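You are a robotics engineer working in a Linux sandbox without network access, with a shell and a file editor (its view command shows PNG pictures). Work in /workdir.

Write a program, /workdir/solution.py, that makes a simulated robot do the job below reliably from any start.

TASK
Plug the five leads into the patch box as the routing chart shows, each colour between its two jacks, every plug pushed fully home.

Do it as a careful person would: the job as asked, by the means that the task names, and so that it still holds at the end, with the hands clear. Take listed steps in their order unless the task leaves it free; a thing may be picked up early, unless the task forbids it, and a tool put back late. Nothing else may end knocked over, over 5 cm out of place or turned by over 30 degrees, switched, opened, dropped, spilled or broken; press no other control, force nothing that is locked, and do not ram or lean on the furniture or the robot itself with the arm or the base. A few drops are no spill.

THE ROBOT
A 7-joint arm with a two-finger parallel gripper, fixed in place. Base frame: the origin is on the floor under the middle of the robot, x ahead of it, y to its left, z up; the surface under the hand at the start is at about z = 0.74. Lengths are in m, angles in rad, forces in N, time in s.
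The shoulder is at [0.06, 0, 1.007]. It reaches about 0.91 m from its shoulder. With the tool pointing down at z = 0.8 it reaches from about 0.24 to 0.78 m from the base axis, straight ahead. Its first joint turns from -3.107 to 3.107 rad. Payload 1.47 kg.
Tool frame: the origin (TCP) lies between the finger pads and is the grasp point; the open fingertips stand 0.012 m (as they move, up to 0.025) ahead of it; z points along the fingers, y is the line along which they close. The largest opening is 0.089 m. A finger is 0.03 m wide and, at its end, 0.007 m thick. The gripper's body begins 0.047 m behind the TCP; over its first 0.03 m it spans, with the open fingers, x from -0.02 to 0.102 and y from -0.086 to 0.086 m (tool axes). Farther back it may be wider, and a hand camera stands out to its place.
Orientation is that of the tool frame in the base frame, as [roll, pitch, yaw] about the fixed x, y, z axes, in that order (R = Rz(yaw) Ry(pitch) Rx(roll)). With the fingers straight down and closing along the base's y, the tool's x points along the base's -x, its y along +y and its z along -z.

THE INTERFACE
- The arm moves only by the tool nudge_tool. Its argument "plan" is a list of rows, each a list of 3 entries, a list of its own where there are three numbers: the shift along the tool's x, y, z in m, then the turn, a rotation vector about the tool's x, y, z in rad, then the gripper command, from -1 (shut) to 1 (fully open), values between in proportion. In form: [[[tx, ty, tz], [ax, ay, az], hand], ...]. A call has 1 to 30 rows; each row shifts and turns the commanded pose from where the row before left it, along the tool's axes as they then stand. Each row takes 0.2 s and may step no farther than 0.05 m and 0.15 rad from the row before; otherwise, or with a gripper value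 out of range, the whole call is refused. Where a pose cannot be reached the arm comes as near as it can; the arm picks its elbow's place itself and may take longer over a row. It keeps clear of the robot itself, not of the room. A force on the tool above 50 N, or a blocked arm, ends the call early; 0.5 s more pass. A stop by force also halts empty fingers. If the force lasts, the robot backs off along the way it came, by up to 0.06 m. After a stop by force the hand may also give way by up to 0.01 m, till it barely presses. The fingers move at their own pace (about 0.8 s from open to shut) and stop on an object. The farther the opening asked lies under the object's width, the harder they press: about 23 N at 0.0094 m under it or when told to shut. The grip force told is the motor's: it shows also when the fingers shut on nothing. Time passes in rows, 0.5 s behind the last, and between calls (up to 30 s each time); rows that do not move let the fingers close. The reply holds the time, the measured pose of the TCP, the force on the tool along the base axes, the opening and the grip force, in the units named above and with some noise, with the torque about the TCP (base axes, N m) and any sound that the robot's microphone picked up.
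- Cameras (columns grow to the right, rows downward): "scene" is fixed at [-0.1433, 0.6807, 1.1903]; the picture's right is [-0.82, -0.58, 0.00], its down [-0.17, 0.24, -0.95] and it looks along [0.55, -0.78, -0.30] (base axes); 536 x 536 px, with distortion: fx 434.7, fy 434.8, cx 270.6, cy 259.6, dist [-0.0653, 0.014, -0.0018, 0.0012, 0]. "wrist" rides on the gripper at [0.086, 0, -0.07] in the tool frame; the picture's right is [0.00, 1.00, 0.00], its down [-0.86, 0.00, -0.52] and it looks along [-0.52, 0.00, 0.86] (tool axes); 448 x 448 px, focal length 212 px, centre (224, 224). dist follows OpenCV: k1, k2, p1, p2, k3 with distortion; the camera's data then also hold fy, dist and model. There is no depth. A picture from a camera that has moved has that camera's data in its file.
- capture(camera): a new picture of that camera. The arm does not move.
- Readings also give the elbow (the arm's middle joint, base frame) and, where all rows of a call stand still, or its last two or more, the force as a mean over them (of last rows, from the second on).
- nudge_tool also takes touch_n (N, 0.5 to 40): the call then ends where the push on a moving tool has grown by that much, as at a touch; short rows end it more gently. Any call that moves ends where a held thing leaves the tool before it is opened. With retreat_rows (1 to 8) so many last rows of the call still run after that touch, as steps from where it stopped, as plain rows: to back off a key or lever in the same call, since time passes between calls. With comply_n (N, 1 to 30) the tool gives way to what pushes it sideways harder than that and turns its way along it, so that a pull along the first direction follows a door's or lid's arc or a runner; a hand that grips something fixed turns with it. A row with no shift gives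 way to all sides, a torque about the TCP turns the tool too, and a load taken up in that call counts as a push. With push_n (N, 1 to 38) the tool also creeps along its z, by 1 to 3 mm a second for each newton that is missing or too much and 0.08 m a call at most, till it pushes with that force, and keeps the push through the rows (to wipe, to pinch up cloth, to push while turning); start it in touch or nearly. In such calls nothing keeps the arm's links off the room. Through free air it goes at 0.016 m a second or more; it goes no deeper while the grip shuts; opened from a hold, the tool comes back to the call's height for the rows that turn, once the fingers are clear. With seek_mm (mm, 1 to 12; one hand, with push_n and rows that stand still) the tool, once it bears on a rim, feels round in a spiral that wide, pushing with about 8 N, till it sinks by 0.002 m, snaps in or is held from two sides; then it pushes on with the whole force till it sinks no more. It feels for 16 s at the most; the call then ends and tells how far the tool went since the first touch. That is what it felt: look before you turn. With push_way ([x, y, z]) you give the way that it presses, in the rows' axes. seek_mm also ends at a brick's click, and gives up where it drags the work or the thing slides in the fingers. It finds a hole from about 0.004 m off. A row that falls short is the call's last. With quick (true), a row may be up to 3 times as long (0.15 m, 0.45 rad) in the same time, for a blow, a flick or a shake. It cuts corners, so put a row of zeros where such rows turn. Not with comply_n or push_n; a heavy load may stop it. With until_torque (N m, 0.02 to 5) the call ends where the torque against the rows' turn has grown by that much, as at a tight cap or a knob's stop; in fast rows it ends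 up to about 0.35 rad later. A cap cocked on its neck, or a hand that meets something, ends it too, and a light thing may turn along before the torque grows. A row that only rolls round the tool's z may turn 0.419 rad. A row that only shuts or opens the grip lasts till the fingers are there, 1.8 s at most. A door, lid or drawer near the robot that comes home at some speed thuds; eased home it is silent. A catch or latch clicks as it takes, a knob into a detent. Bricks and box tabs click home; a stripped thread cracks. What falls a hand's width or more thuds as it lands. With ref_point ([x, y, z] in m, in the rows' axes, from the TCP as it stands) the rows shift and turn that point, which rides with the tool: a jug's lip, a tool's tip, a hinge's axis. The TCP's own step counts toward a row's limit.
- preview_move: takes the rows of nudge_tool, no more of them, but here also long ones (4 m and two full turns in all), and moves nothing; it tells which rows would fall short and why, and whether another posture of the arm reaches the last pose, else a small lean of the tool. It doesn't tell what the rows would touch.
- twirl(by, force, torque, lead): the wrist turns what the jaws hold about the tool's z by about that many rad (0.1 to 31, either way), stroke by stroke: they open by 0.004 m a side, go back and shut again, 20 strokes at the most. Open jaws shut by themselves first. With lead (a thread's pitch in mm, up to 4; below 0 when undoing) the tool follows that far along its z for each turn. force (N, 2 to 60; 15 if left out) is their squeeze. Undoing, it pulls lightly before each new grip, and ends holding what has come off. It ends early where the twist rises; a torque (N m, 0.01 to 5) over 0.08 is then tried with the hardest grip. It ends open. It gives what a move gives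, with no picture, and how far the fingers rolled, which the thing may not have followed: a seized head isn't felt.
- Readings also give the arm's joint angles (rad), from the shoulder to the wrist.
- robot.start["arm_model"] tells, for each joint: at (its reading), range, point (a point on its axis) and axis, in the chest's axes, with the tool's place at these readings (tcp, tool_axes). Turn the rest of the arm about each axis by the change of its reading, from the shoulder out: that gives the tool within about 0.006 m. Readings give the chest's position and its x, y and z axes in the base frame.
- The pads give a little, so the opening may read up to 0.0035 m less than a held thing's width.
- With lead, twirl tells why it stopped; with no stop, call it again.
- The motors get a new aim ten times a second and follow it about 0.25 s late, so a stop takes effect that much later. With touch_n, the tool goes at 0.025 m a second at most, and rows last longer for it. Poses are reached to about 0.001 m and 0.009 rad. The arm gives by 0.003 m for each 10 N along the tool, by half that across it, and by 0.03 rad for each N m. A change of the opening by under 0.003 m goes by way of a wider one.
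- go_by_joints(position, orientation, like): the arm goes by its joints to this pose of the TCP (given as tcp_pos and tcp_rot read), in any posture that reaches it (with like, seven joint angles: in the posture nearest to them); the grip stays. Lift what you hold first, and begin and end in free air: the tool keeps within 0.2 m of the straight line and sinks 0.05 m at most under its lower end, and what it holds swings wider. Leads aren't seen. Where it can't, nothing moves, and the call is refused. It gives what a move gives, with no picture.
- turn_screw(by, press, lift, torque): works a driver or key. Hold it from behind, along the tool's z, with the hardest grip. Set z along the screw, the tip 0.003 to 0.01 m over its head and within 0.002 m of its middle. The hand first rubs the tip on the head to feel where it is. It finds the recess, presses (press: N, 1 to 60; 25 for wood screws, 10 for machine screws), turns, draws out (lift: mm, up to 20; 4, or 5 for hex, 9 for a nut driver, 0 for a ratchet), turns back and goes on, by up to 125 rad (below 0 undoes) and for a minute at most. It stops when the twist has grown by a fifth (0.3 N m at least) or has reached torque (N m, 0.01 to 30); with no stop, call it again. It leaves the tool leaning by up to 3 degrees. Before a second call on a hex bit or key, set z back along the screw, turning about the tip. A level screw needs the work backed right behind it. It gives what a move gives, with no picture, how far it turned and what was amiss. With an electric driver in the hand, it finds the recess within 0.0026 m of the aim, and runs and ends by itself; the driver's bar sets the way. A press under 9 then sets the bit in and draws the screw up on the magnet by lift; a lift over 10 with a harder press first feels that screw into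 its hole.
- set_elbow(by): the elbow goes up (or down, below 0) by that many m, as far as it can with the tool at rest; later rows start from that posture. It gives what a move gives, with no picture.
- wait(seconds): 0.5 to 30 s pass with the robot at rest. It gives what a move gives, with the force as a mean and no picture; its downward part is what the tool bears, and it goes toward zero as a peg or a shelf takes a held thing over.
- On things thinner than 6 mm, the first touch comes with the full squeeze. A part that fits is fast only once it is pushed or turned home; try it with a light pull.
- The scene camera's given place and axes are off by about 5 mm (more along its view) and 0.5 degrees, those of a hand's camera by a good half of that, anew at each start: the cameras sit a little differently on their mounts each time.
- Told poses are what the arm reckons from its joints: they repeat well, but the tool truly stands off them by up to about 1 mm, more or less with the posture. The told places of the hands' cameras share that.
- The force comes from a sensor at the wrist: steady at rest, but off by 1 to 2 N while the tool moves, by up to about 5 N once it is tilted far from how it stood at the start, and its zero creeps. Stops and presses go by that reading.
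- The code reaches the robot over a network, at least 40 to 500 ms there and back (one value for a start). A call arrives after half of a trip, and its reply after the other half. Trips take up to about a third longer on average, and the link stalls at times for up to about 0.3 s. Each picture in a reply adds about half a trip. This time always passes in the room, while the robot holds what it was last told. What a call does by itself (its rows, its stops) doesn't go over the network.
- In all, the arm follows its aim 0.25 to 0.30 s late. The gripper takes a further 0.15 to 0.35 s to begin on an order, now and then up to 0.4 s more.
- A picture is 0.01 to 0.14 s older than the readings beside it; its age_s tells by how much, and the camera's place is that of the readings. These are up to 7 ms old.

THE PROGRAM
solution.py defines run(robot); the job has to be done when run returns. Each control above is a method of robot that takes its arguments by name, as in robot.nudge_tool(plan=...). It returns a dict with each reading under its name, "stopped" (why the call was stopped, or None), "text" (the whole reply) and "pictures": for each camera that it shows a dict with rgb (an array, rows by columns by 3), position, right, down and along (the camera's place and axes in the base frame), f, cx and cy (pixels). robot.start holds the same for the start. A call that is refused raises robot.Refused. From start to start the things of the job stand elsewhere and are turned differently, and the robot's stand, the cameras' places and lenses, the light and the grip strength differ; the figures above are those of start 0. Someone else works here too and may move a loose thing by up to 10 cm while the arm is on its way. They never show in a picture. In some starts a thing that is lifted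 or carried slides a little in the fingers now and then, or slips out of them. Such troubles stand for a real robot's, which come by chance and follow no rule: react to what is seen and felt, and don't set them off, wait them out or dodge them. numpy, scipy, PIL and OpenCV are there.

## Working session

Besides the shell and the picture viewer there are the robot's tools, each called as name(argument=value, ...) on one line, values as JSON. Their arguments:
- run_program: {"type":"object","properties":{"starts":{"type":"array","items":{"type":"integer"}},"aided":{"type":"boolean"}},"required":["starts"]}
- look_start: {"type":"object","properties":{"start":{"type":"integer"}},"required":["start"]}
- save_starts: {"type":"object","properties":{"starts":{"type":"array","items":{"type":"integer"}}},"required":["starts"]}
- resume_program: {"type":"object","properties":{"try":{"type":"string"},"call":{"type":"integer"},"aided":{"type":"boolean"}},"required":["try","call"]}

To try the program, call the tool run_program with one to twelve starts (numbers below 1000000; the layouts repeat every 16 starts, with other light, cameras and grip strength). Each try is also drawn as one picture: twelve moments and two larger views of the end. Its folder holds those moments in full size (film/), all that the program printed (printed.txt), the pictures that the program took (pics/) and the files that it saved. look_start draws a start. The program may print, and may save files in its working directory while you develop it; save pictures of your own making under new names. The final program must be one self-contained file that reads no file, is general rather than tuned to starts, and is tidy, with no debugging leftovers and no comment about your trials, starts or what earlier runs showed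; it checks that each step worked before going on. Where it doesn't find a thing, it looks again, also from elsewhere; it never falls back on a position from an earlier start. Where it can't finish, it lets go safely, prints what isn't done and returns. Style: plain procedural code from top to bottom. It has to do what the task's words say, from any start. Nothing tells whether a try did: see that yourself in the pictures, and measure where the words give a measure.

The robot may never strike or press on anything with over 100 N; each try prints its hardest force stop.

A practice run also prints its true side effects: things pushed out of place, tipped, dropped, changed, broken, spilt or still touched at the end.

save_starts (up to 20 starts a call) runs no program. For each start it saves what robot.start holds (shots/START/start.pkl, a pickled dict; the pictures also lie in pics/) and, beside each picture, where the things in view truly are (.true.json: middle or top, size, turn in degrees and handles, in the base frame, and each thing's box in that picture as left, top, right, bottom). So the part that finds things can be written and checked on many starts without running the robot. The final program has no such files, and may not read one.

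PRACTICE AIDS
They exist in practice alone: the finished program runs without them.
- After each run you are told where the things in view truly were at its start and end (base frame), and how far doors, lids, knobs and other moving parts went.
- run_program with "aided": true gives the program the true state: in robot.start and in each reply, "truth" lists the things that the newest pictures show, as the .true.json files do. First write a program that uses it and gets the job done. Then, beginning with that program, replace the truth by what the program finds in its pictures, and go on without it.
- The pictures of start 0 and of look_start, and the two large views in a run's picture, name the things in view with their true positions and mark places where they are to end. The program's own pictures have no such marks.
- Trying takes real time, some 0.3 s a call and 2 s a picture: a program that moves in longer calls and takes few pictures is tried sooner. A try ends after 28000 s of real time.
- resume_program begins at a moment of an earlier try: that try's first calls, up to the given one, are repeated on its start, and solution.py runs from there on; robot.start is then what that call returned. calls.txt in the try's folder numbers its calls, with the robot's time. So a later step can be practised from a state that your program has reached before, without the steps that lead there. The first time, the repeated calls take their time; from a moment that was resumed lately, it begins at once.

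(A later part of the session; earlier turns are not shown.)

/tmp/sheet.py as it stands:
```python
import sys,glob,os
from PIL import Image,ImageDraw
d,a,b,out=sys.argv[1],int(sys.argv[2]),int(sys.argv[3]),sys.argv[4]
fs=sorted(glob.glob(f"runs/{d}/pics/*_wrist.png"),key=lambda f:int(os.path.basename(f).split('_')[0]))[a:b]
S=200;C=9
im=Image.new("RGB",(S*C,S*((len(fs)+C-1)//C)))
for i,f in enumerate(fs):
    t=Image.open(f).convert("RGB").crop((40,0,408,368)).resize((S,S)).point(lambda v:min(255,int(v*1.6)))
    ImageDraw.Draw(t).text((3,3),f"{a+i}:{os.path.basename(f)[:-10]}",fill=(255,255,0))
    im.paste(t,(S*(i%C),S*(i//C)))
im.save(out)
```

View /tmp/s1.png

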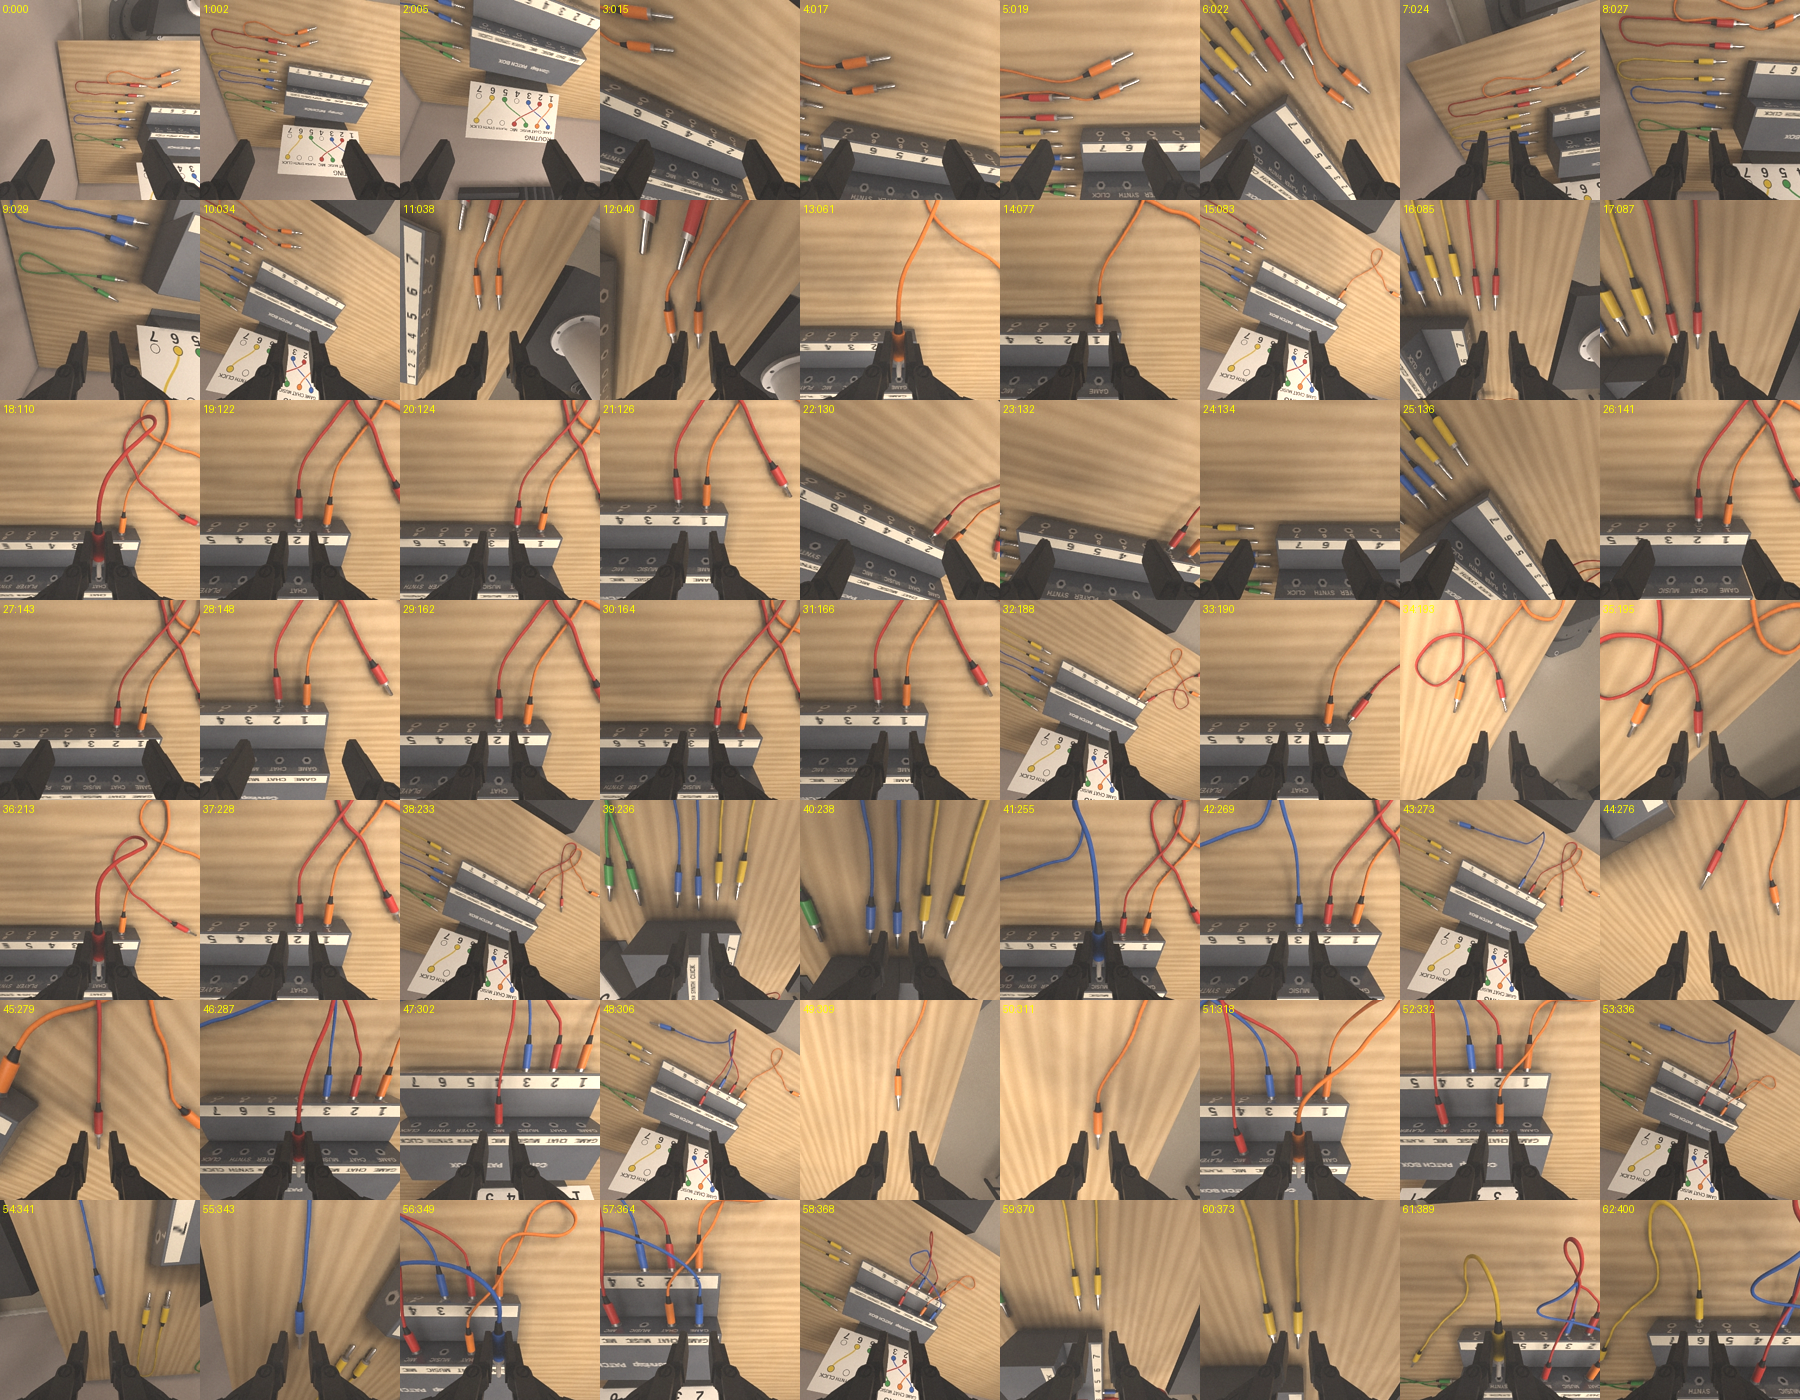

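View /tmp/s2.png

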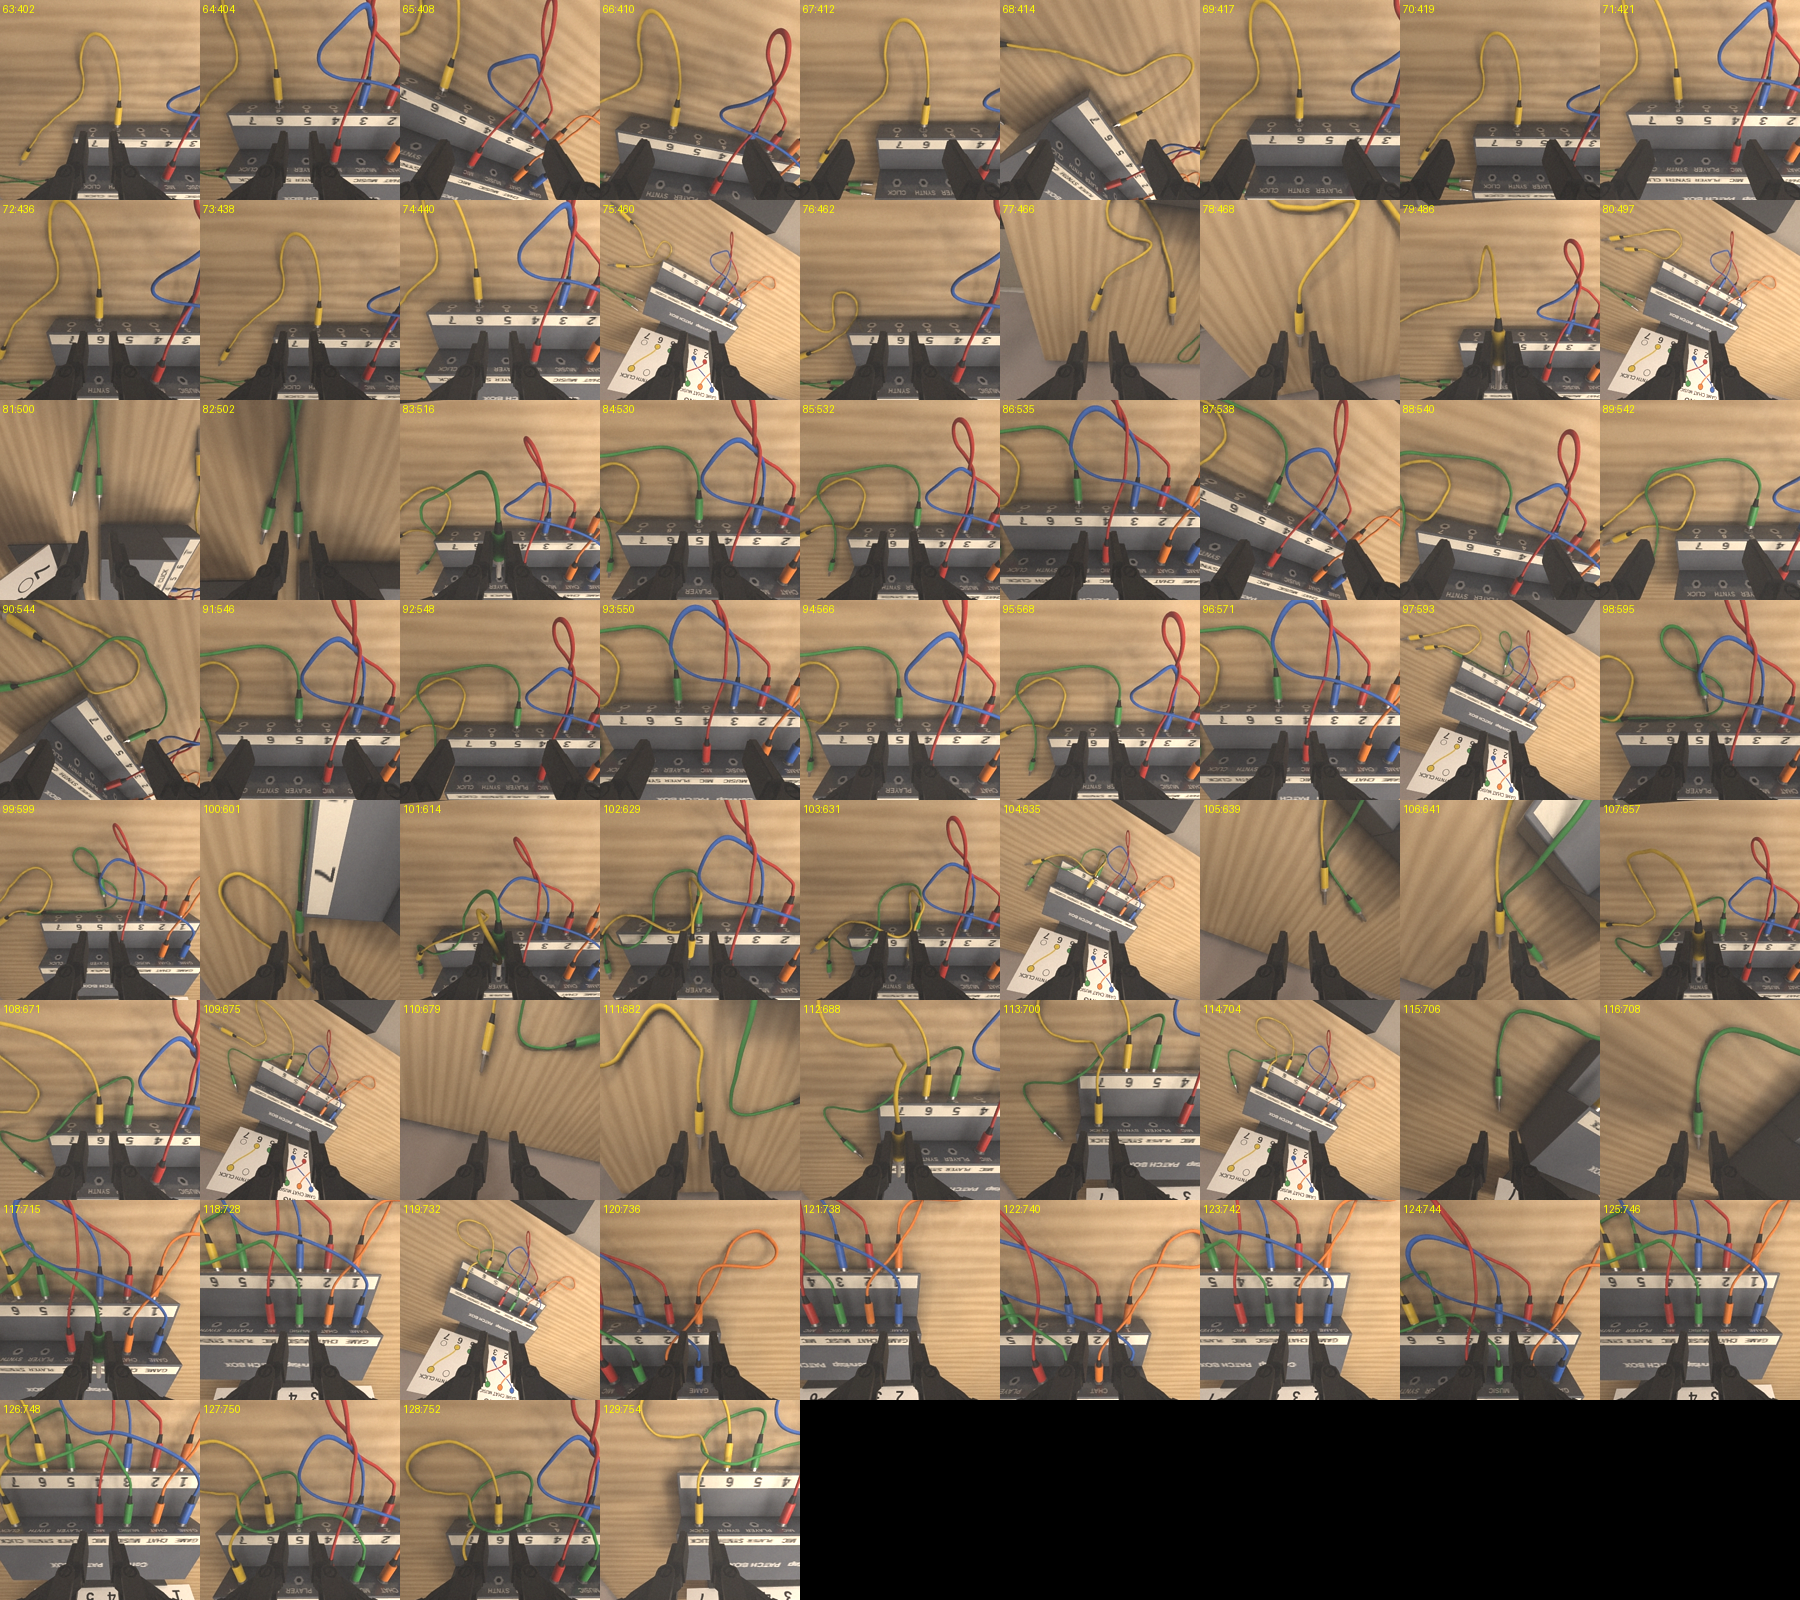

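```bash
cd /workdir && sed -i 's/S=200;C=9/S=160;C=12/' /tmp/sheet.py && python3 /tmp/sheet.py 043_start16107 10 94 /tmp/s1.png; python3 /tmp/sheet.py 043_start7026 10 82 /tmp/s2.png;  python3 /tmp/sheet.py 044_start25006 10 82 /tmp/s3.png; ls dev; cat dev/mkx.sh dev/mkfinal.sh
```

```text
ba1.py
base0.py
brief.py
col.py
consts.py
depth.py
ed.py
entrypics.py
faults.py
final.py
gaphist.py
geo.py
head.py
inhand.py
ins.pkl
ins.py
jams.py
joints.py
land.py
load.py
mk.sh
mkfinal.sh
mkx.sh
mont.py
motion.py
moved.py
moved2.py
near.py
pics.py
pics2.py
prof.py
reach.py
res.py
show.py
survey.py
sym.py
t1.py
t2.py
t3.py
t4.py
t5.py
tail.py
tail_survey.py
vision.py
work.py
work_old.py.txt
x1.py
x1.txt
x2.py
x3.py
#!/bin/bash
cd /workdir; cat dev/head.py dev/motion.py dev/vision.py dev/survey.py dev/work.py dev/tail.py dev/res.py dev/$1.py > solution.py; python3 -m py_compile solution.py && echo built
#!/bin/bash
cd /workdir; cat dev/head.py dev/motion.py dev/vision.py dev/survey.py dev/work.py | grep -v '^ *note(' | grep -v '# dev$' > solution.py
python3 -m py_compile solution.py && echo built final && wc -l solution.py
python3 - <<'PY'
import ast,re
src=open('/workdir/solution.py').read(); t=ast.parse(src)
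names=[n.id for n in ast.walk(t) if isinstance(n,ast.Name) and isinstance(n.ctx,ast.Load)]
for n in t.body:
    if isinstance(n,ast.FunctionDef) and n.name not in names and n.name!='run': print('unused function',n.name)
    if isinstance(n,ast.Assign):
        for m in ast.walk(n.targets[0]):
            if isinstance(m,ast.Name) and m.id not in names: print('unused constant',m.id)
for f in ast.walk(t):
    if isinstance(f,ast.FunctionDef):
        loads={n.id for n in ast.walk(f) if isinstance(n,ast.Name) and isinstance(n.ctx,ast.Load)}
        for n in ast.walk(f):
            if isinstance(n,ast.Name) and isinstance(n.ctx,ast.Store) and n.id not in loads and n.id!='_': print('unused local',f.name,n.id)
        for a in f.args.args:
            if a.arg not in loads: print('unused arg',f.name,a.arg)
print('longest lines',sorted([(len(l),i+1) for i,l in enumerate(src.split('\n'))])[-12:])
PY
```

View /tmp/s1.png

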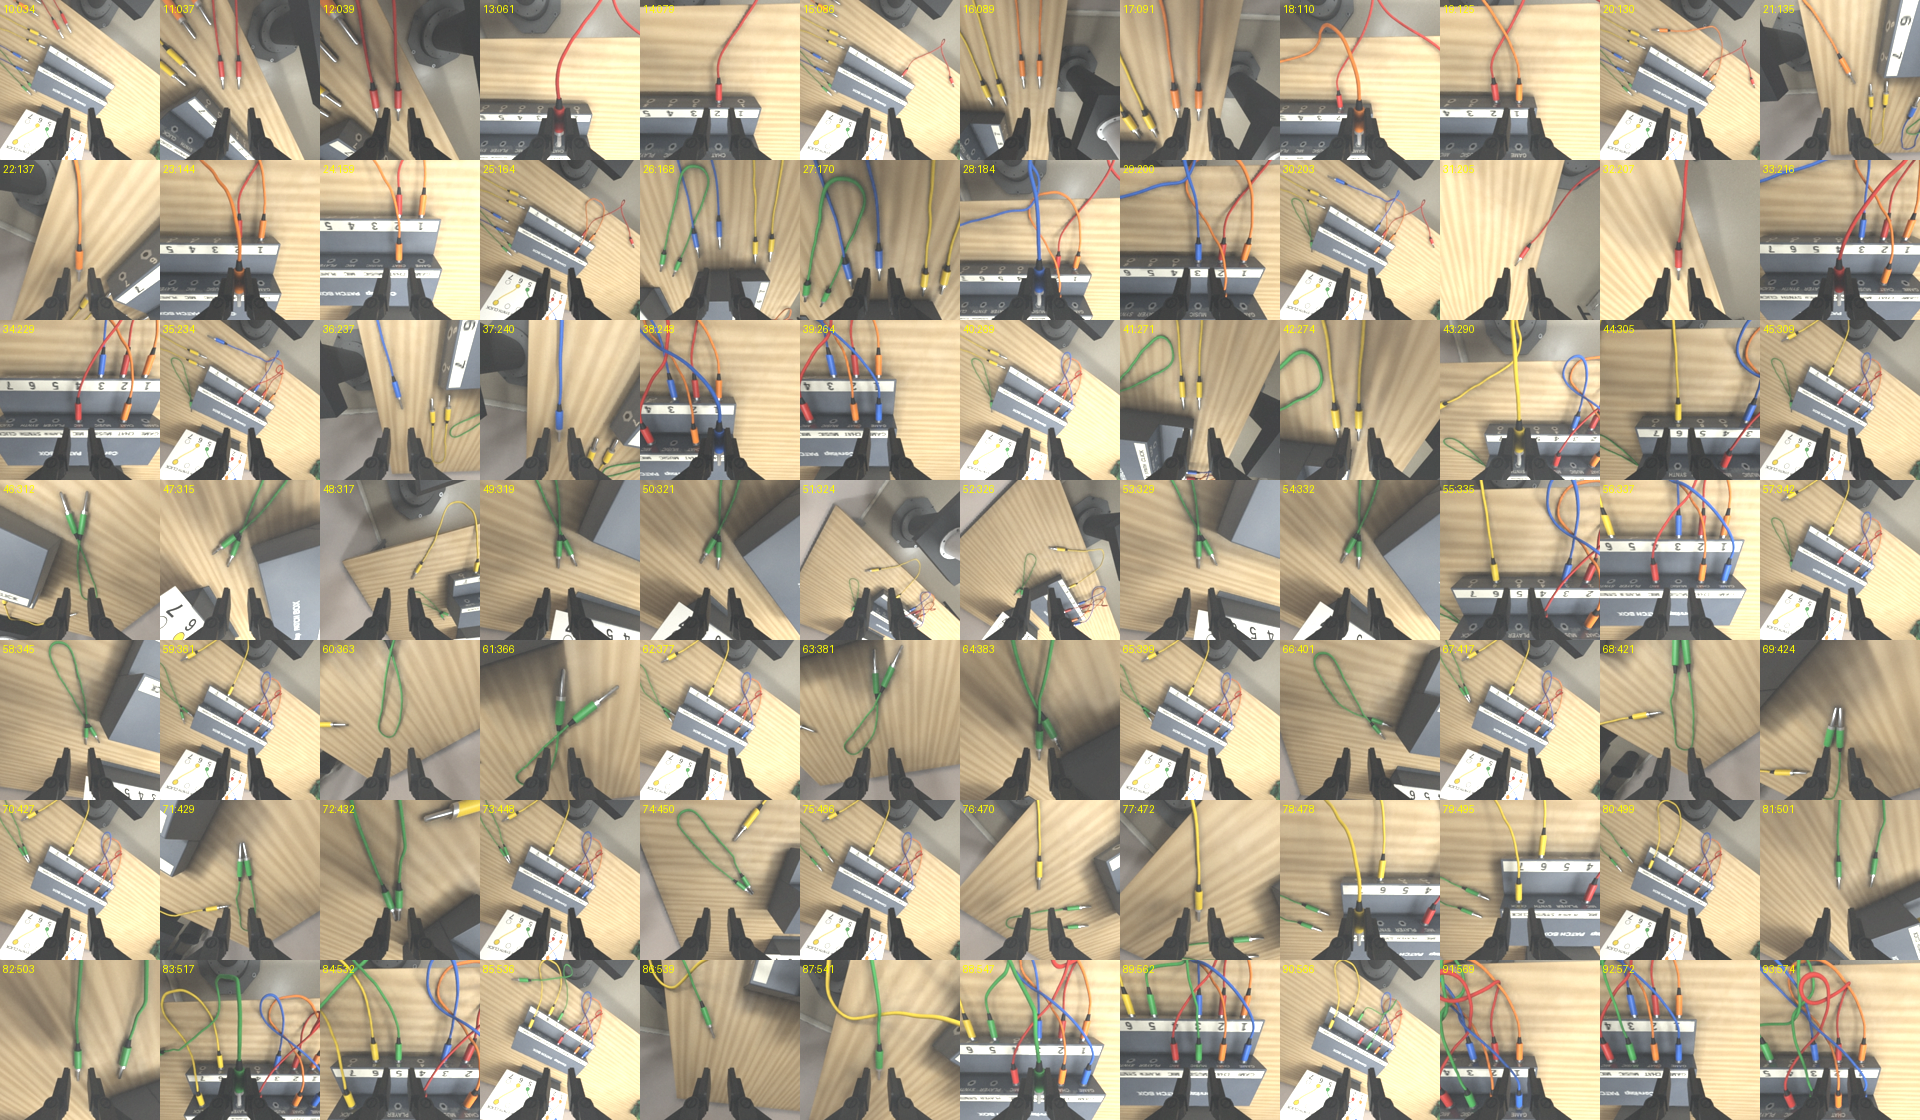

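View /tmp/s2.png

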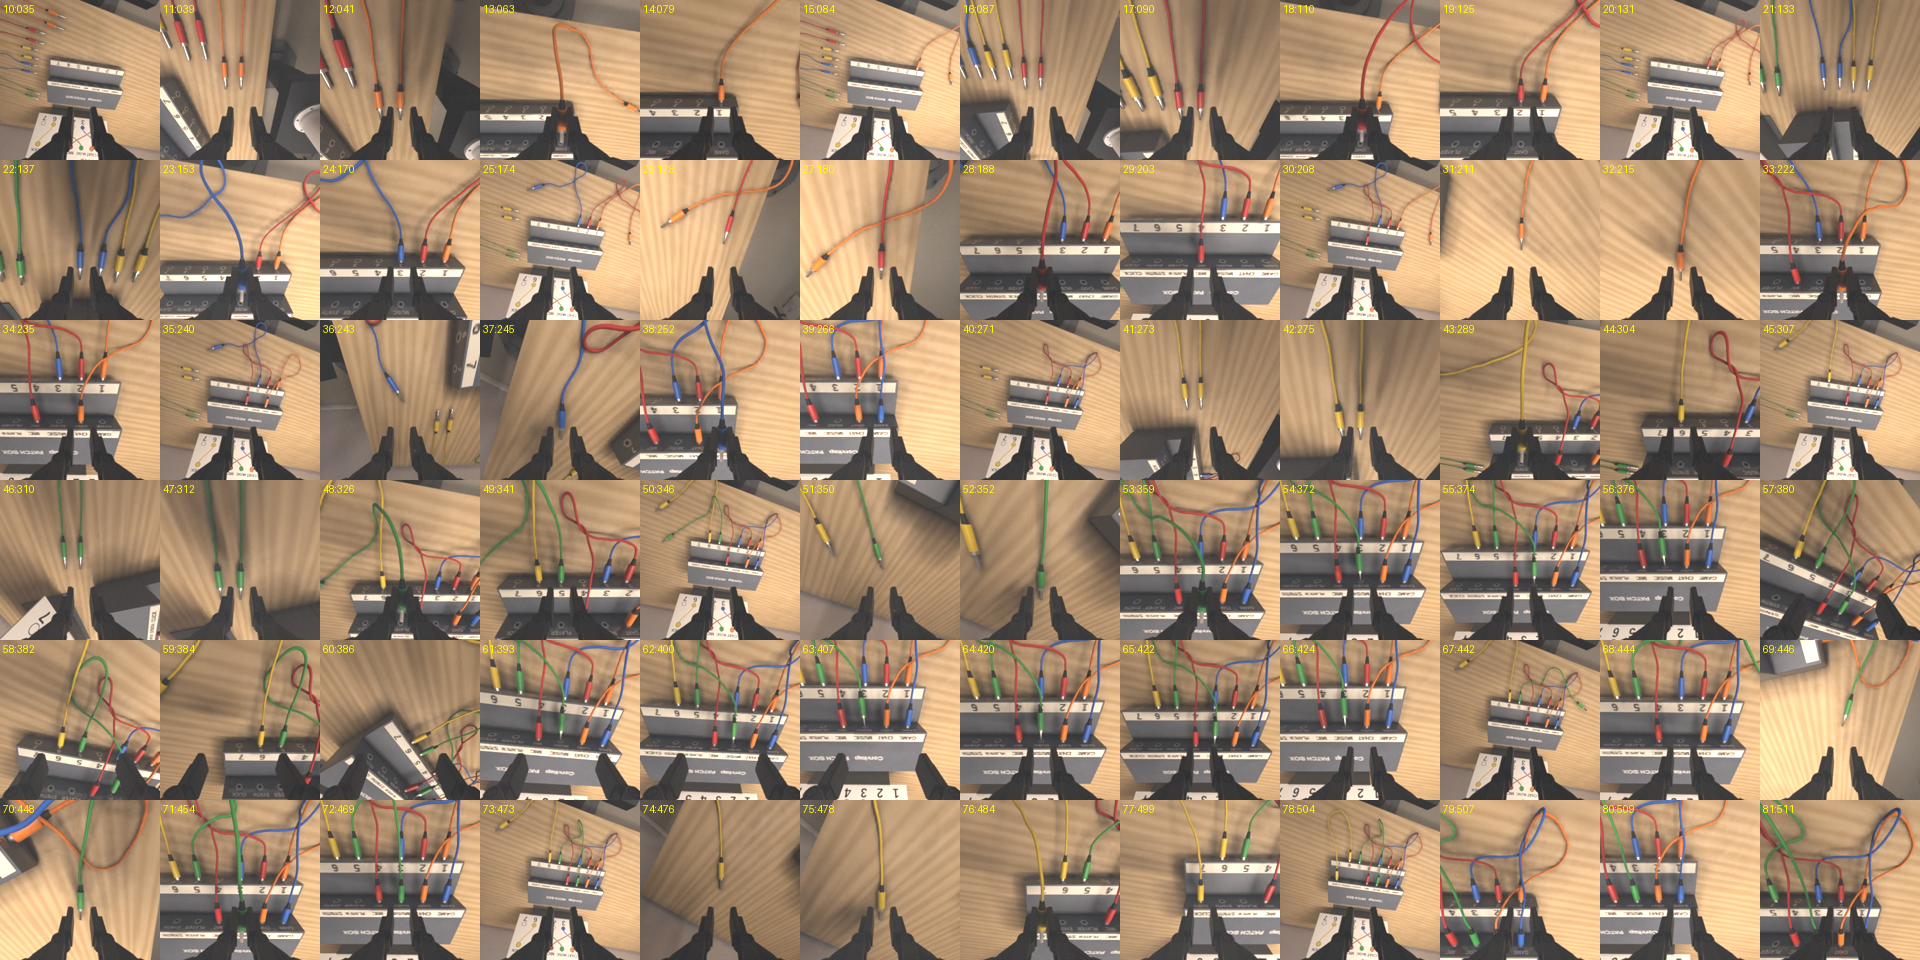

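View /tmp/s3.png

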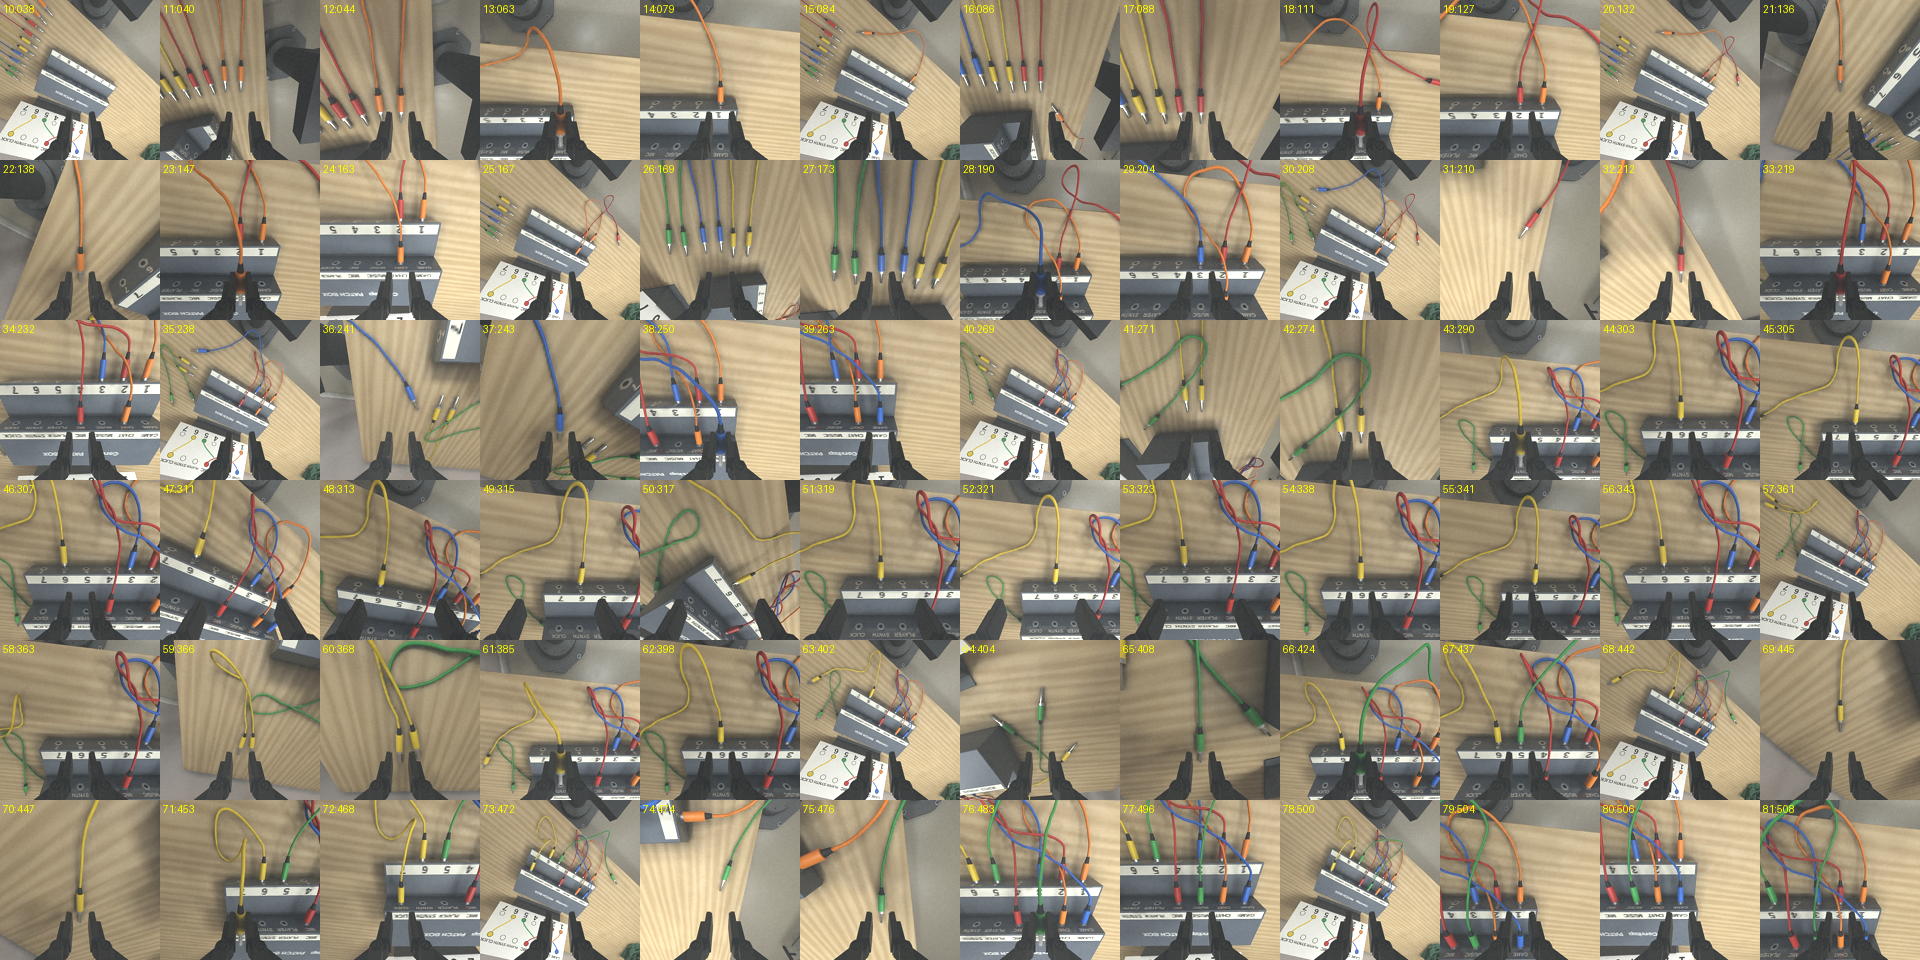

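```bash
cd /workdir && cp solution.py final_ok.py && cat dev/mk.sh && cat dev/tail.py && grep -n "^def " dev/work.py | tr '\n' ' ' && sed -n '/^def enter/,/^def plug_in/p' dev/work.py | head -220
```

```text
#!/bin/bash
cd /workdir; cat dev/head.py dev/motion.py dev/vision.py dev/survey.py dev/work.py dev/tail.py > solution.py; python3 -m py_compile solution.py && echo built


import pickle, traceback
LOG, DEV = [], SimpleNamespace(job=None, out=None, calls=0, pics=0)
def _fmt(v):
    if isinstance(v, np.ndarray): return str(np.round(v, 4).tolist())
    if isinstance(v, (float, np.floating)): return '%.4f' % v
    if isinstance(v, (tuple, list)): return '(' + ', '.join(_fmt(x) for x in v) + ')'
    return str(v)
def note(kind, **kw):
    LOG.append(dict(kind=kind, **kw))
    DEV.out.write('%5.0fs c%d p%d %s %s\n' % (DEV.job.reading['time'], DEV.calls, DEV.pics, kind, ' '.join('%s=%s' % (k, _fmt(v)) for k, v in kw.items()))); DEV.out.flush()
_run, _new_job = run, new_job
def new_job(robot):
    DEV.job = _new_job(robot); return DEV.job
def run(robot):
    DEV.out = open('out.txt', 'w')
    class R:
        start = robot.start
        Refused = robot.Refused
        def capture(self, camera):
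            r = robot.capture(camera=camera); j = DEV.job; DEV.calls += 1; DEV.pics += 1
            import sys
            LOG.append({'kind': 'pic', 'n': DEV.pics, 'call': DEV.calls, 'by': sys._getframe(2).f_code.co_name, 'pic': r['pictures'][camera], 'truth': r.get('truth'), 'mount': j.mount, 'wood': j.wood, 'box': j.box, 'chart': j.chart, 'filled': set(j.filled), 'table': j.table, 'cmd': (j.pos, j.axes),
                        'reading': {k: v for k, v in j.reading.items() if k not in ('pictures', 'truth')}}); return r
        def nudge_tool(self, **kw):
            r = robot.nudge_tool(**kw); DEV.calls += 1
            LOG.append({'kind': 'move', 'call': DEV.calls, 'opts': {k: v for k, v in kw.items() if k != 'plan'}, 'rows': len(kw['plan']), 'reading': {k: v for k, v in r.items() if k not in ('pictures', 'truth')}})
            if r['stopped'] and 'as much as was asked' not in r['stopped']: note('STOP', pos=r['tcp_pos'], why=r['stopped'][:150])
            if 'out of reach' in r['text']: note('SHORT', pos=r['tcp_pos'], why=r['text'].partition('as the arm can')[2][:130].replace('\n', ' '))
            if 'heard' in r['text'] and 'snap' not in r['text']: note('sound', what=r['text'].partition('heard')[2][:60].replace('\n', ' '))
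            return r
        def __getattr__(self, name):
            DEV.calls += 1; return getattr(robot, name)
    try:
        _run(R())
    except Exception:
        DEV.out.write(traceback.format_exc()); print('CRASH')
    finally:
        DEV.job.robot = None; DEV.job.reading = None
        pickle.dump((LOG, DEV.job), open('log.pkl', 'wb')); DEV.out.close()
5:def grip_place(pose): 9:def holding(job): 13:def grip_cost(job, pose): 22:def crowding(view, colour, pose): 31:def choose_plug(job, colour): 49:def let_go(job): 56:def lower_fingers(job, place, heading): 65:def grip(job, pose, widths=PLUG_WIDTHS): 85:def take_plug(job, colour): 109:def take_cable(job, colour): 122:def draw_out(job, jack): 136:def unplug(job, colour, jack): 150:def entry_place(job, jack, slid=0.0, tilt=0.0): 156:def hang_heading(job, point, jack): 162:def look_over_box(job): 168:def take_stock(job): 185:def drapes(job, colour): 193:def resting_pose(job, colour): 214:def open_place(job): 225:def carry(job, target, heading, pitch=0.0, elbow_help=CARRY_HELP): 239:def above(job, point): 243:def side_of(job, colour, place): 248:def lay_lead(job, colour): 274:def draw_aside(job, colour): 285:def put_down(job, colour, spot=None): 299:def seated_plugs(job): 303:def box_in_place(job, view): 313:def find_hole(job, entry): 330:def push_home(job, home, free, snaps): 344:def insert(job, jack, entry): 363:def plug_in(job, colour, jack): 382:def look_at_jack(job, colour, jack): 402:def check_jack(job, colour, jack): 419:def clear_jack(job, colour, jack): 434:def is_home(job, jack): 440:def fetch(job, colour): 457:def do_step(job, colour): 484:def lies_on(job, upper, under): 488:def next_colour(job): 507:def plug_all(job): 525:def finish(job): 538:def run(robot): 
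```

```bash
cd /workdir && sed -n '120,160p;299,440p' dev/work.py && bash dev/mk.sh
```

```text
def draw_out(job, jack):
    """Pulls the held plug straight back out of a jack; tells whether it came free."""
    into, free = ahead(job.box.heading), force(job)
    target = within_reach(job.pos + ((entry_place(job, jack) - job.pos) @ into) * into)
    job.snapped.discard(jack)
    if slide(job, target, step=0.002, touch_n=JAM_FORCE) and holding(job) and (force(job) - free) @ into < SNAG_FORCE:
        job.filled.discard(jack)
        job.taken = np.array([*target, job.box.heading, 0.0])
        return True
    note('NOTOUT', force=force(job) - free)
    let_go(job)
    return False


def unplug(job, colour, jack):
    """Takes a plug out of its jack again; tells whether it is held."""
    note('UNPLUG', jack=jack)
    pose = seated_pose(job.box, jack)
    pose[:3] -= max(job.gaps.get(jack, 0), 0) * ahead(pose[3])
    job.opening = PLUG_OPENING
    if travel(job, grip_place(pose) + 0.08 * UP, pose[3]) and grip(job, pose) and draw_out(job, jack):
        return True
    look_at_jack(job, colour, jack)
    return False


# ---------------------------------------------------------------- carrying a lead

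def entry_place(job, jack, slid=0.0, tilt=0.0):
    """Where the hand, pitched to make up for the plug's tilt, holds it just in front of a jack."""
    middle = seated_pose(job.box, jack)[:3] - (PIN_LENGTH + ENTRY_GAP) * ahead(job.box.heading) + ENTRY_RAISE * UP
    return middle - tool_axes(job.box.heading, -tilt) @ [-GRIP_BACK - slid, 0, job.grip_above]


def hang_heading(job, point, jack):
    """A heading near the radial one, on that side of the last joint's stop from which the jack is reached."""
    side = 1 if wrap(job.box.heading - polar(entry_place(job, jack))[1]) > 0.1 else -1
    return polar(point)[1] + 0.4 * side

def seated_plugs(job):
    return [(colour, jack) for colour, jacks in job.routing.items() for jack in jacks if jack in job.filled]


def box_in_place(job, view):
    """Whether enough nuts and seated plugs show where they should; follows a slight shift of the box."""
    gaps = [seating(view, job.box, colour, jack) for colour, jack in seated_plugs(job)]
    box, _, nuts = fit_box([view], job.box, job.mount, MOUNT_DOUBT / 100, 0.006)
    note('boxcheck', agreeing=nuts, plugs=sum(gap is not None and gap < 0.004 for gap in gaps), shift=to_frame(job.box, box.origin), turn=box.heading - job.box.heading)
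    if nuts >= 4 and np.linalg.norm(box.origin - job.box.origin) > 0.0015:
        job.box = box
    return nuts + sum(gap is not None and gap < 0.004 for gap in gaps) >= 3


def find_hole(job, entry):
    """Slides the pin from just in front of a jack well into it, feeling round for its mouth if need be."""
    into = ahead(job.box.heading)
    for width in (6, 10):
        slide(job, entry + (ENTRY_GAP + PIN_LENGTH - 0.008) * into, step=0.002, touch_n=6)
        note('push1', short=ENTRY_GAP + PIN_LENGTH - (job.pos - entry) @ into)
        if holding(job) and (job.pos - entry) @ into < ENTRY_GAP + 0.014:
            send(job, [(job.pos, job.axes)] * 5, push_n=15, seek_mm=width, push_way=(job.axes.T @ into).tolist())
            job.pos, job.axes = measured(job)
            note('seek', short=ENTRY_GAP + PIN_LENGTH - (job.pos - entry) @ into)
        depth = (job.pos - entry) @ into
        if not holding(job) or depth > ENTRY_GAP + 0.011:
            return holding(job)
        slide(job, job.pos - depth * into, step=0.003)
    return False


def push_home(job, home, free, snaps):
    """Pushes the held plug on till it has snapped in and bears firmly, or jams."""
    into = ahead(job.box.heading)
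    advance = max((home - job.pos) @ into + 0.003, 0.004)
    for _ in range(10):
        slide(job, job.pos + advance * into, step=0.002, touch_n=30)
        pressing, wanted = (free - force(job)) @ into, HOME_FORCE if job.snaps > snaps else JAM_FORCE
        note('push2', short=(home - measured(job)[0]) @ into, snaps=job.snaps - snaps, force=pressing)
        if pressing > wanted or not holding(job) or (measured(job)[0] - home) @ into > MOST_OVERSHOOT:
            break
        advance = np.clip((HOME_FORCE + 1.5 - pressing) / PUSH_STIFFNESS, 0.0015, 0.005)
    ease(job)


def insert(job, jack, entry):
    """Pushes the held plug into a jack till it snaps in or jams, and lets go; keeps it if the hole is not found."""
    into, free, snaps = ahead(job.box.heading), force(job), job.snaps
    home = entry + (ENTRY_GAP + PIN_LENGTH) * into
    if find_hole(job, entry):
        push_home(job, home, free, snaps)
        job.filled.add(jack)
        job.gaps[jack] = (home - job.pos) @ into
        if job.snaps > snaps:
            job.snapped.add(jack)
            job.gaps[jack] = 0.0
        if jack not in job.snapped: note('NOSNAP', jack=jack)  # dev
    elif holding(job):
        note('NOHOLE', jack=jack)
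        job.jammed = jack
        return
    let_go(job)


def plug_in(job, colour, jack):
    """Brings the held plug to a jack, checks the box's place and the plug's seat in the fingers, and inserts it."""
    if not carry(job, above(job, entry_place(job, jack)), job.box.heading):
        return
    view = look(job)
    job.lost = not box_in_place(job, view)
    slid, tilt = plug_in_hand(view, colour, *measured(job), job.grip_above)
    note('inhand', slid=slid, tilt=np.degrees(tilt))
    if job.lost or abs(slid) > MOST_SLIDE or abs(tilt) > MOST_TILT:
        return
    tilt *= abs(tilt) > 0.04
    entry = entry_place(job, jack, slid, tilt)
    if (travel(job, above(job, entry) - 0.02 * UP, job.box.heading, -tilt, 0.02, 1.0)
            and feel(job, entry + 0.006 * UP, 0.005)
            and travel(job, entry, job.box.heading, -tilt, 0.004, 1.0) and holding(job)):
        look(job)  # dev
        insert(job, jack, entry)


def look_at_jack(job, colour, jack):
    """Notes whether a jack is filled and how far its plug stands out, looking from other sides when in doubt."""
    place, gaps = grip_place(seated_pose(job.box, jack)), []
    for shift in ((0.0, 0.0, 0.08), (-0.025, -0.035, 0.1), (0.025, 0.035, 0.1)):
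        travel(job, place + frame_axes(job.box) @ shift, job.box.heading, elbow_help=CARRY_HELP)
        view = look(job)
        gap = seating(view, job.box, colour, jack)
        note('seated', jack=jack, gap=gap)
        if gap is not None:
            gaps.append(gap)
            job.filled.add(jack)
            job.gaps[jack] = min(gaps)
            if gap <= MOST_GAP:
                return
        elif not gaps and jack in dict(find_nuts(view, job.box, 0.004)):
            job.filled.discard(jack)
            job.snapped.discard(jack)
            return


def check_jack(job, colour, jack):
    """Looks at a jack and tells whether its plug is home. One that is not is inserted anew, or else laid aside."""
    look_at_jack(job, colour, jack)
    if jack in job.filled and not is_home(job, jack):
        measure_box(job)
        look_at_jack(job, colour, jack)
    if jack in job.filled and not is_home(job, jack) and unplug(job, colour, jack):
        note('REPUSH', gap=job.gaps.get(jack))
        insert(job, jack, entry_place(job, jack))
        if not holding(job):
            look_at_jack(job, colour, jack)
        if holding(job) or jack in job.filled - job.snapped and unplug(job, colour, jack):
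            job.jammed = jack
            put_down(job, colour)
    return is_home(job, jack)


def clear_jack(job, colour, jack):
    """Unplugs the upper end of the lead whose cable hangs before a jack, and lays it aside till that jack is filled."""
    pose = seated_pose(job.box, jack)
    travel(job, grip_place(pose) + 0.08 * UP, pose[3], elbow_help=CARRY_HELP)
    view = look(job)
    lengths, offsets = np.linspace(-0.01, 0.023, 12), np.linspace(-0.01, 0.01, 9)
    shares = {other: mean_round(view, view.tints[other], pose[None], lengths, offsets)[0]
              for other, (_, upper) in job.routing.items() if other != colour and upper in job.filled}
    other = max(shares, key=shares.get, default=None)
    note('CLEAR', shares=list(shares.items()))
    if other and shares[other] > 0.03 and unplug(job, other, job.routing[other][1]):
        job.blocked[other] = jack
        put_down(job, other)


def is_home(job, jack):
    return jack in job.snapped and job.gaps.get(jack, 0) <= MOST_GAP


# ---------------------------------------------------------------- the job

def fetch(job, colour):
built
```

run_program(starts=[5008,25006,7026], aided=true)

```text
start 5008: the program ran to its end; ended at 978 s after 405 calls; force stops 0; side effects: none; picture: runs/045_start5008/film.png
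truly, at the start (base frame, m): blue lead middle [0.479, -0.317, 0.742]; blue plug middle [0.47, -0.171, 0.746], turned -6.0 degrees; blue plug middle [0.509, -0.18, 0.746], turned 174.0 degrees; orange lead middle [0.301, -0.177, 0.743]; orange plug middle [0.278, -0.046, 0.746], turned -158.0 degrees; orange plug middle [0.316, -0.033, 0.746], turned -148.0 degrees; green lead middle [0.586, -0.33, 0.745]; green plug middle [0.588, -0.188, 0.746], turned 177.0 degrees; green plug middle [0.633, -0.197, 0.746], turned 155.0 degrees; red lead middle [0.334, -0.296, 0.742]; red plug middle [0.322, -0.153, 0.747], turned -10.0 degrees; red plug middle [0.361, -0.155, 0.746], turned -157.0 degrees; yellow lead middle [0.41, -0.334, 0.742]; yellow plug middle [0.392, -0.192, 0.746], turned -169.0 degrees; yellow plug middle [0.432, -0.192, 0.746], turned -136.0 degrees
truly, at the end (base frame, m): blue lead middle [0.322, 0.137, 0.786]; blue plug middle [0.391, 0.128, 0.766], turned 89.0 degrees; blue plug middle [0.476, 0.219, 0.818], turned -93.0 degrees; orange lead middle [0.332, 0.255, 0.769]; orange plug middle [0.396, 0.224, 0.766], turned -91.0 degrees; orange plug middle [0.473, 0.172, 0.818], turned -99.0 degrees; green lead middle [0.34, 0.026, 0.774]; green plug middle [0.386, 0.032, 0.766], turned 87.0 degrees; green plug middle [0.471, 0.123, 0.818], turned -94.0 degrees; red lead middle [0.317, 0.095, 0.782]; red plug middle [0.393, 0.176, 0.766], turned -96.0 degrees; red plug middle [0.468, 0.076, 0.818], turned -107.0 degrees; yellow lead middle [0.332, -0.039, 0.786]; yellow plug middle [0.383, -0.016, 0.766], turned 88.0 degrees; yellow plug middle [0.46, -0.068, 0.818], turned -95.0 degrees; patch box middle [0.499, 0.074, 0.792], turned -93.0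 degrees
All five leads are plugged in.

start 25006: the program ran to its end; ended at 955 s after 420 calls; force stops 0; side effects: none; picture: runs/045_start25006/film.png
truly, at the start (base frame, m): blue lead middle [0.592, -0.281, 0.743]; blue plug middle [0.57, -0.139, 0.746], turned -177.0 degrees; blue plug middle [0.611, -0.139, 0.746], turned -173.0 degrees; orange lead middle [0.335, -0.256, 0.742]; orange plug middle [0.345, -0.113, 0.746], turned 173.0 degrees; orange plug middle [0.384, -0.122, 0.746], turned -157.0 degrees; green lead middle [0.647, -0.276, 0.744]; green plug middle [0.661, -0.134, 0.746], turned 173.0 degrees; green plug middle [0.698, -0.142, 0.746], turned 164.0 degrees; red lead middle [0.444, -0.263, 0.742]; red plug middle [0.424, -0.121, 0.746], turned -6.0 degrees; red plug middle [0.464, -0.121, 0.746], turned -144.0 degrees; yellow lead middle [0.518, -0.263, 0.742]; yellow plug middle [0.498, -0.121, 0.746], turned -175.0 degrees; yellow plug middle [0.538, -0.121, 0.746], turned -80.0 degrees; patch box middle [0.534, 0.171, 0.792], turned -85.0 degrees
truly, at the end (base frame, m): blue lead middle [0.365, 0.199, 0.783]; blue plug middle [0.49, 0.311, 0.818], turned 94.0 degrees; blue plug middle [0.419, 0.209, 0.766], turned -85.0 degrees; orange lead middle [0.331, 0.241, 0.767]; orange plug middle [0.411, 0.305, 0.766], turned -87.0 degrees; orange plug middle [0.495, 0.264, 0.818], turned -85.0 degrees; green lead middle [0.365, 0.107, 0.781]; green plug middle [0.499, 0.216, 0.818], turned 95.0 degrees; green plug middle [0.428, 0.113, 0.766], turned -83.0 degrees; red lead middle [0.354, 0.162, 0.775]; red plug middle [0.415, 0.257, 0.766], turned -86.0 degrees; red plug middle [0.503, 0.168, 0.818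], turned -85.0 degrees; yellow lead middle [0.371, 0.043, 0.782]; yellow plug middle [0.432, 0.066, 0.766], turned -85.0 degrees; yellow plug middle [0.516, 0.025, 0.818], turned -87.0 degrees; patch box middle [0.534, 0.171, 0.792], turned -85.0 degrees
All five leads are plugged in.

start 7026: the program ran to its end; ended at 1288 s after 598 calls; force stops 0; side effects: none; picture: runs/045_start7026/film.png
truly, at the start (base frame, m): blue lead middle [0.545, -0.397, 0.742]; blue plug middle [0.524, -0.258, 0.746], turned -1.0 degrees; blue plug middle [0.564, -0.256, 0.746], turned 0.0 degrees; orange lead middle [0.311, -0.297, 0.742]; orange plug middle [0.296, -0.155, 0.746], turned -177.0 degrees; orange plug middle [0.336, -0.156, 0.746], turned -147.0 degrees; green lead middle [0.672, -0.374, 0.742]; green plug middle [0.681, -0.231, 0.746], turned -19.0 degrees; green plug middle [0.72, -0.239, 0.746], turned 177.0 degrees; red lead middle [0.396, -0.373, 0.742]; red plug middle [0.374, -0.231, 0.746], turned -5.0 degrees; red plug middle [0.414, -0.23, 0.746], turned -153.0 degrees; yellow lead middle [0.483, -0.395, 0.742]; yellow plug middle [0.45, -0.255, 0.746], turned -166.0 degrees; yellow plug middle [0.49, -0.251, 0.746], turned -118.0 degrees
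truly, at the end (base frame, m): blue lead middle [0.334, 0.147, 0.786]; blue plug middle [0.489, 0.18, 0.818], turned -90.0 degrees; blue plug middle [0.42, 0.074, 0.766], turned 111.0 degrees; orange lead middle [0.334, 0.166, 0.779]; orange plug middle [0.495, 0.132, 0.818], turned 97.0 degrees; orange plug middle [0.409, 0.17, 0.766], turned -88.0 degrees; green lead middle [0.371, -0.026, 0.774]; green plug middle [0.434, -0.021, 0.766], turned 101.0 degrees; green plug middle [0.501, 0.085, 0.818], turned 97.0 degrees; red lead middle [0.356, 0.025, 0.772]; red plug middle [0.415, 0.122, 0.766], turned 100.0 degrees; red plug middle [0.507, 0.037, 0.818], turned 106.0 degrees; yellow lead middle [0.36, -0.131, 0.772]; yellow plug middle [0.44, -0.068, 0.766], turned -97.0 degrees; yellow plug middle [0.525, -0.106, 0.818], turned -81.0 degrees; patch box middle [0.538, 0.041, 0.792], turned -83.0 degrees
All five leads are plugged in.
```

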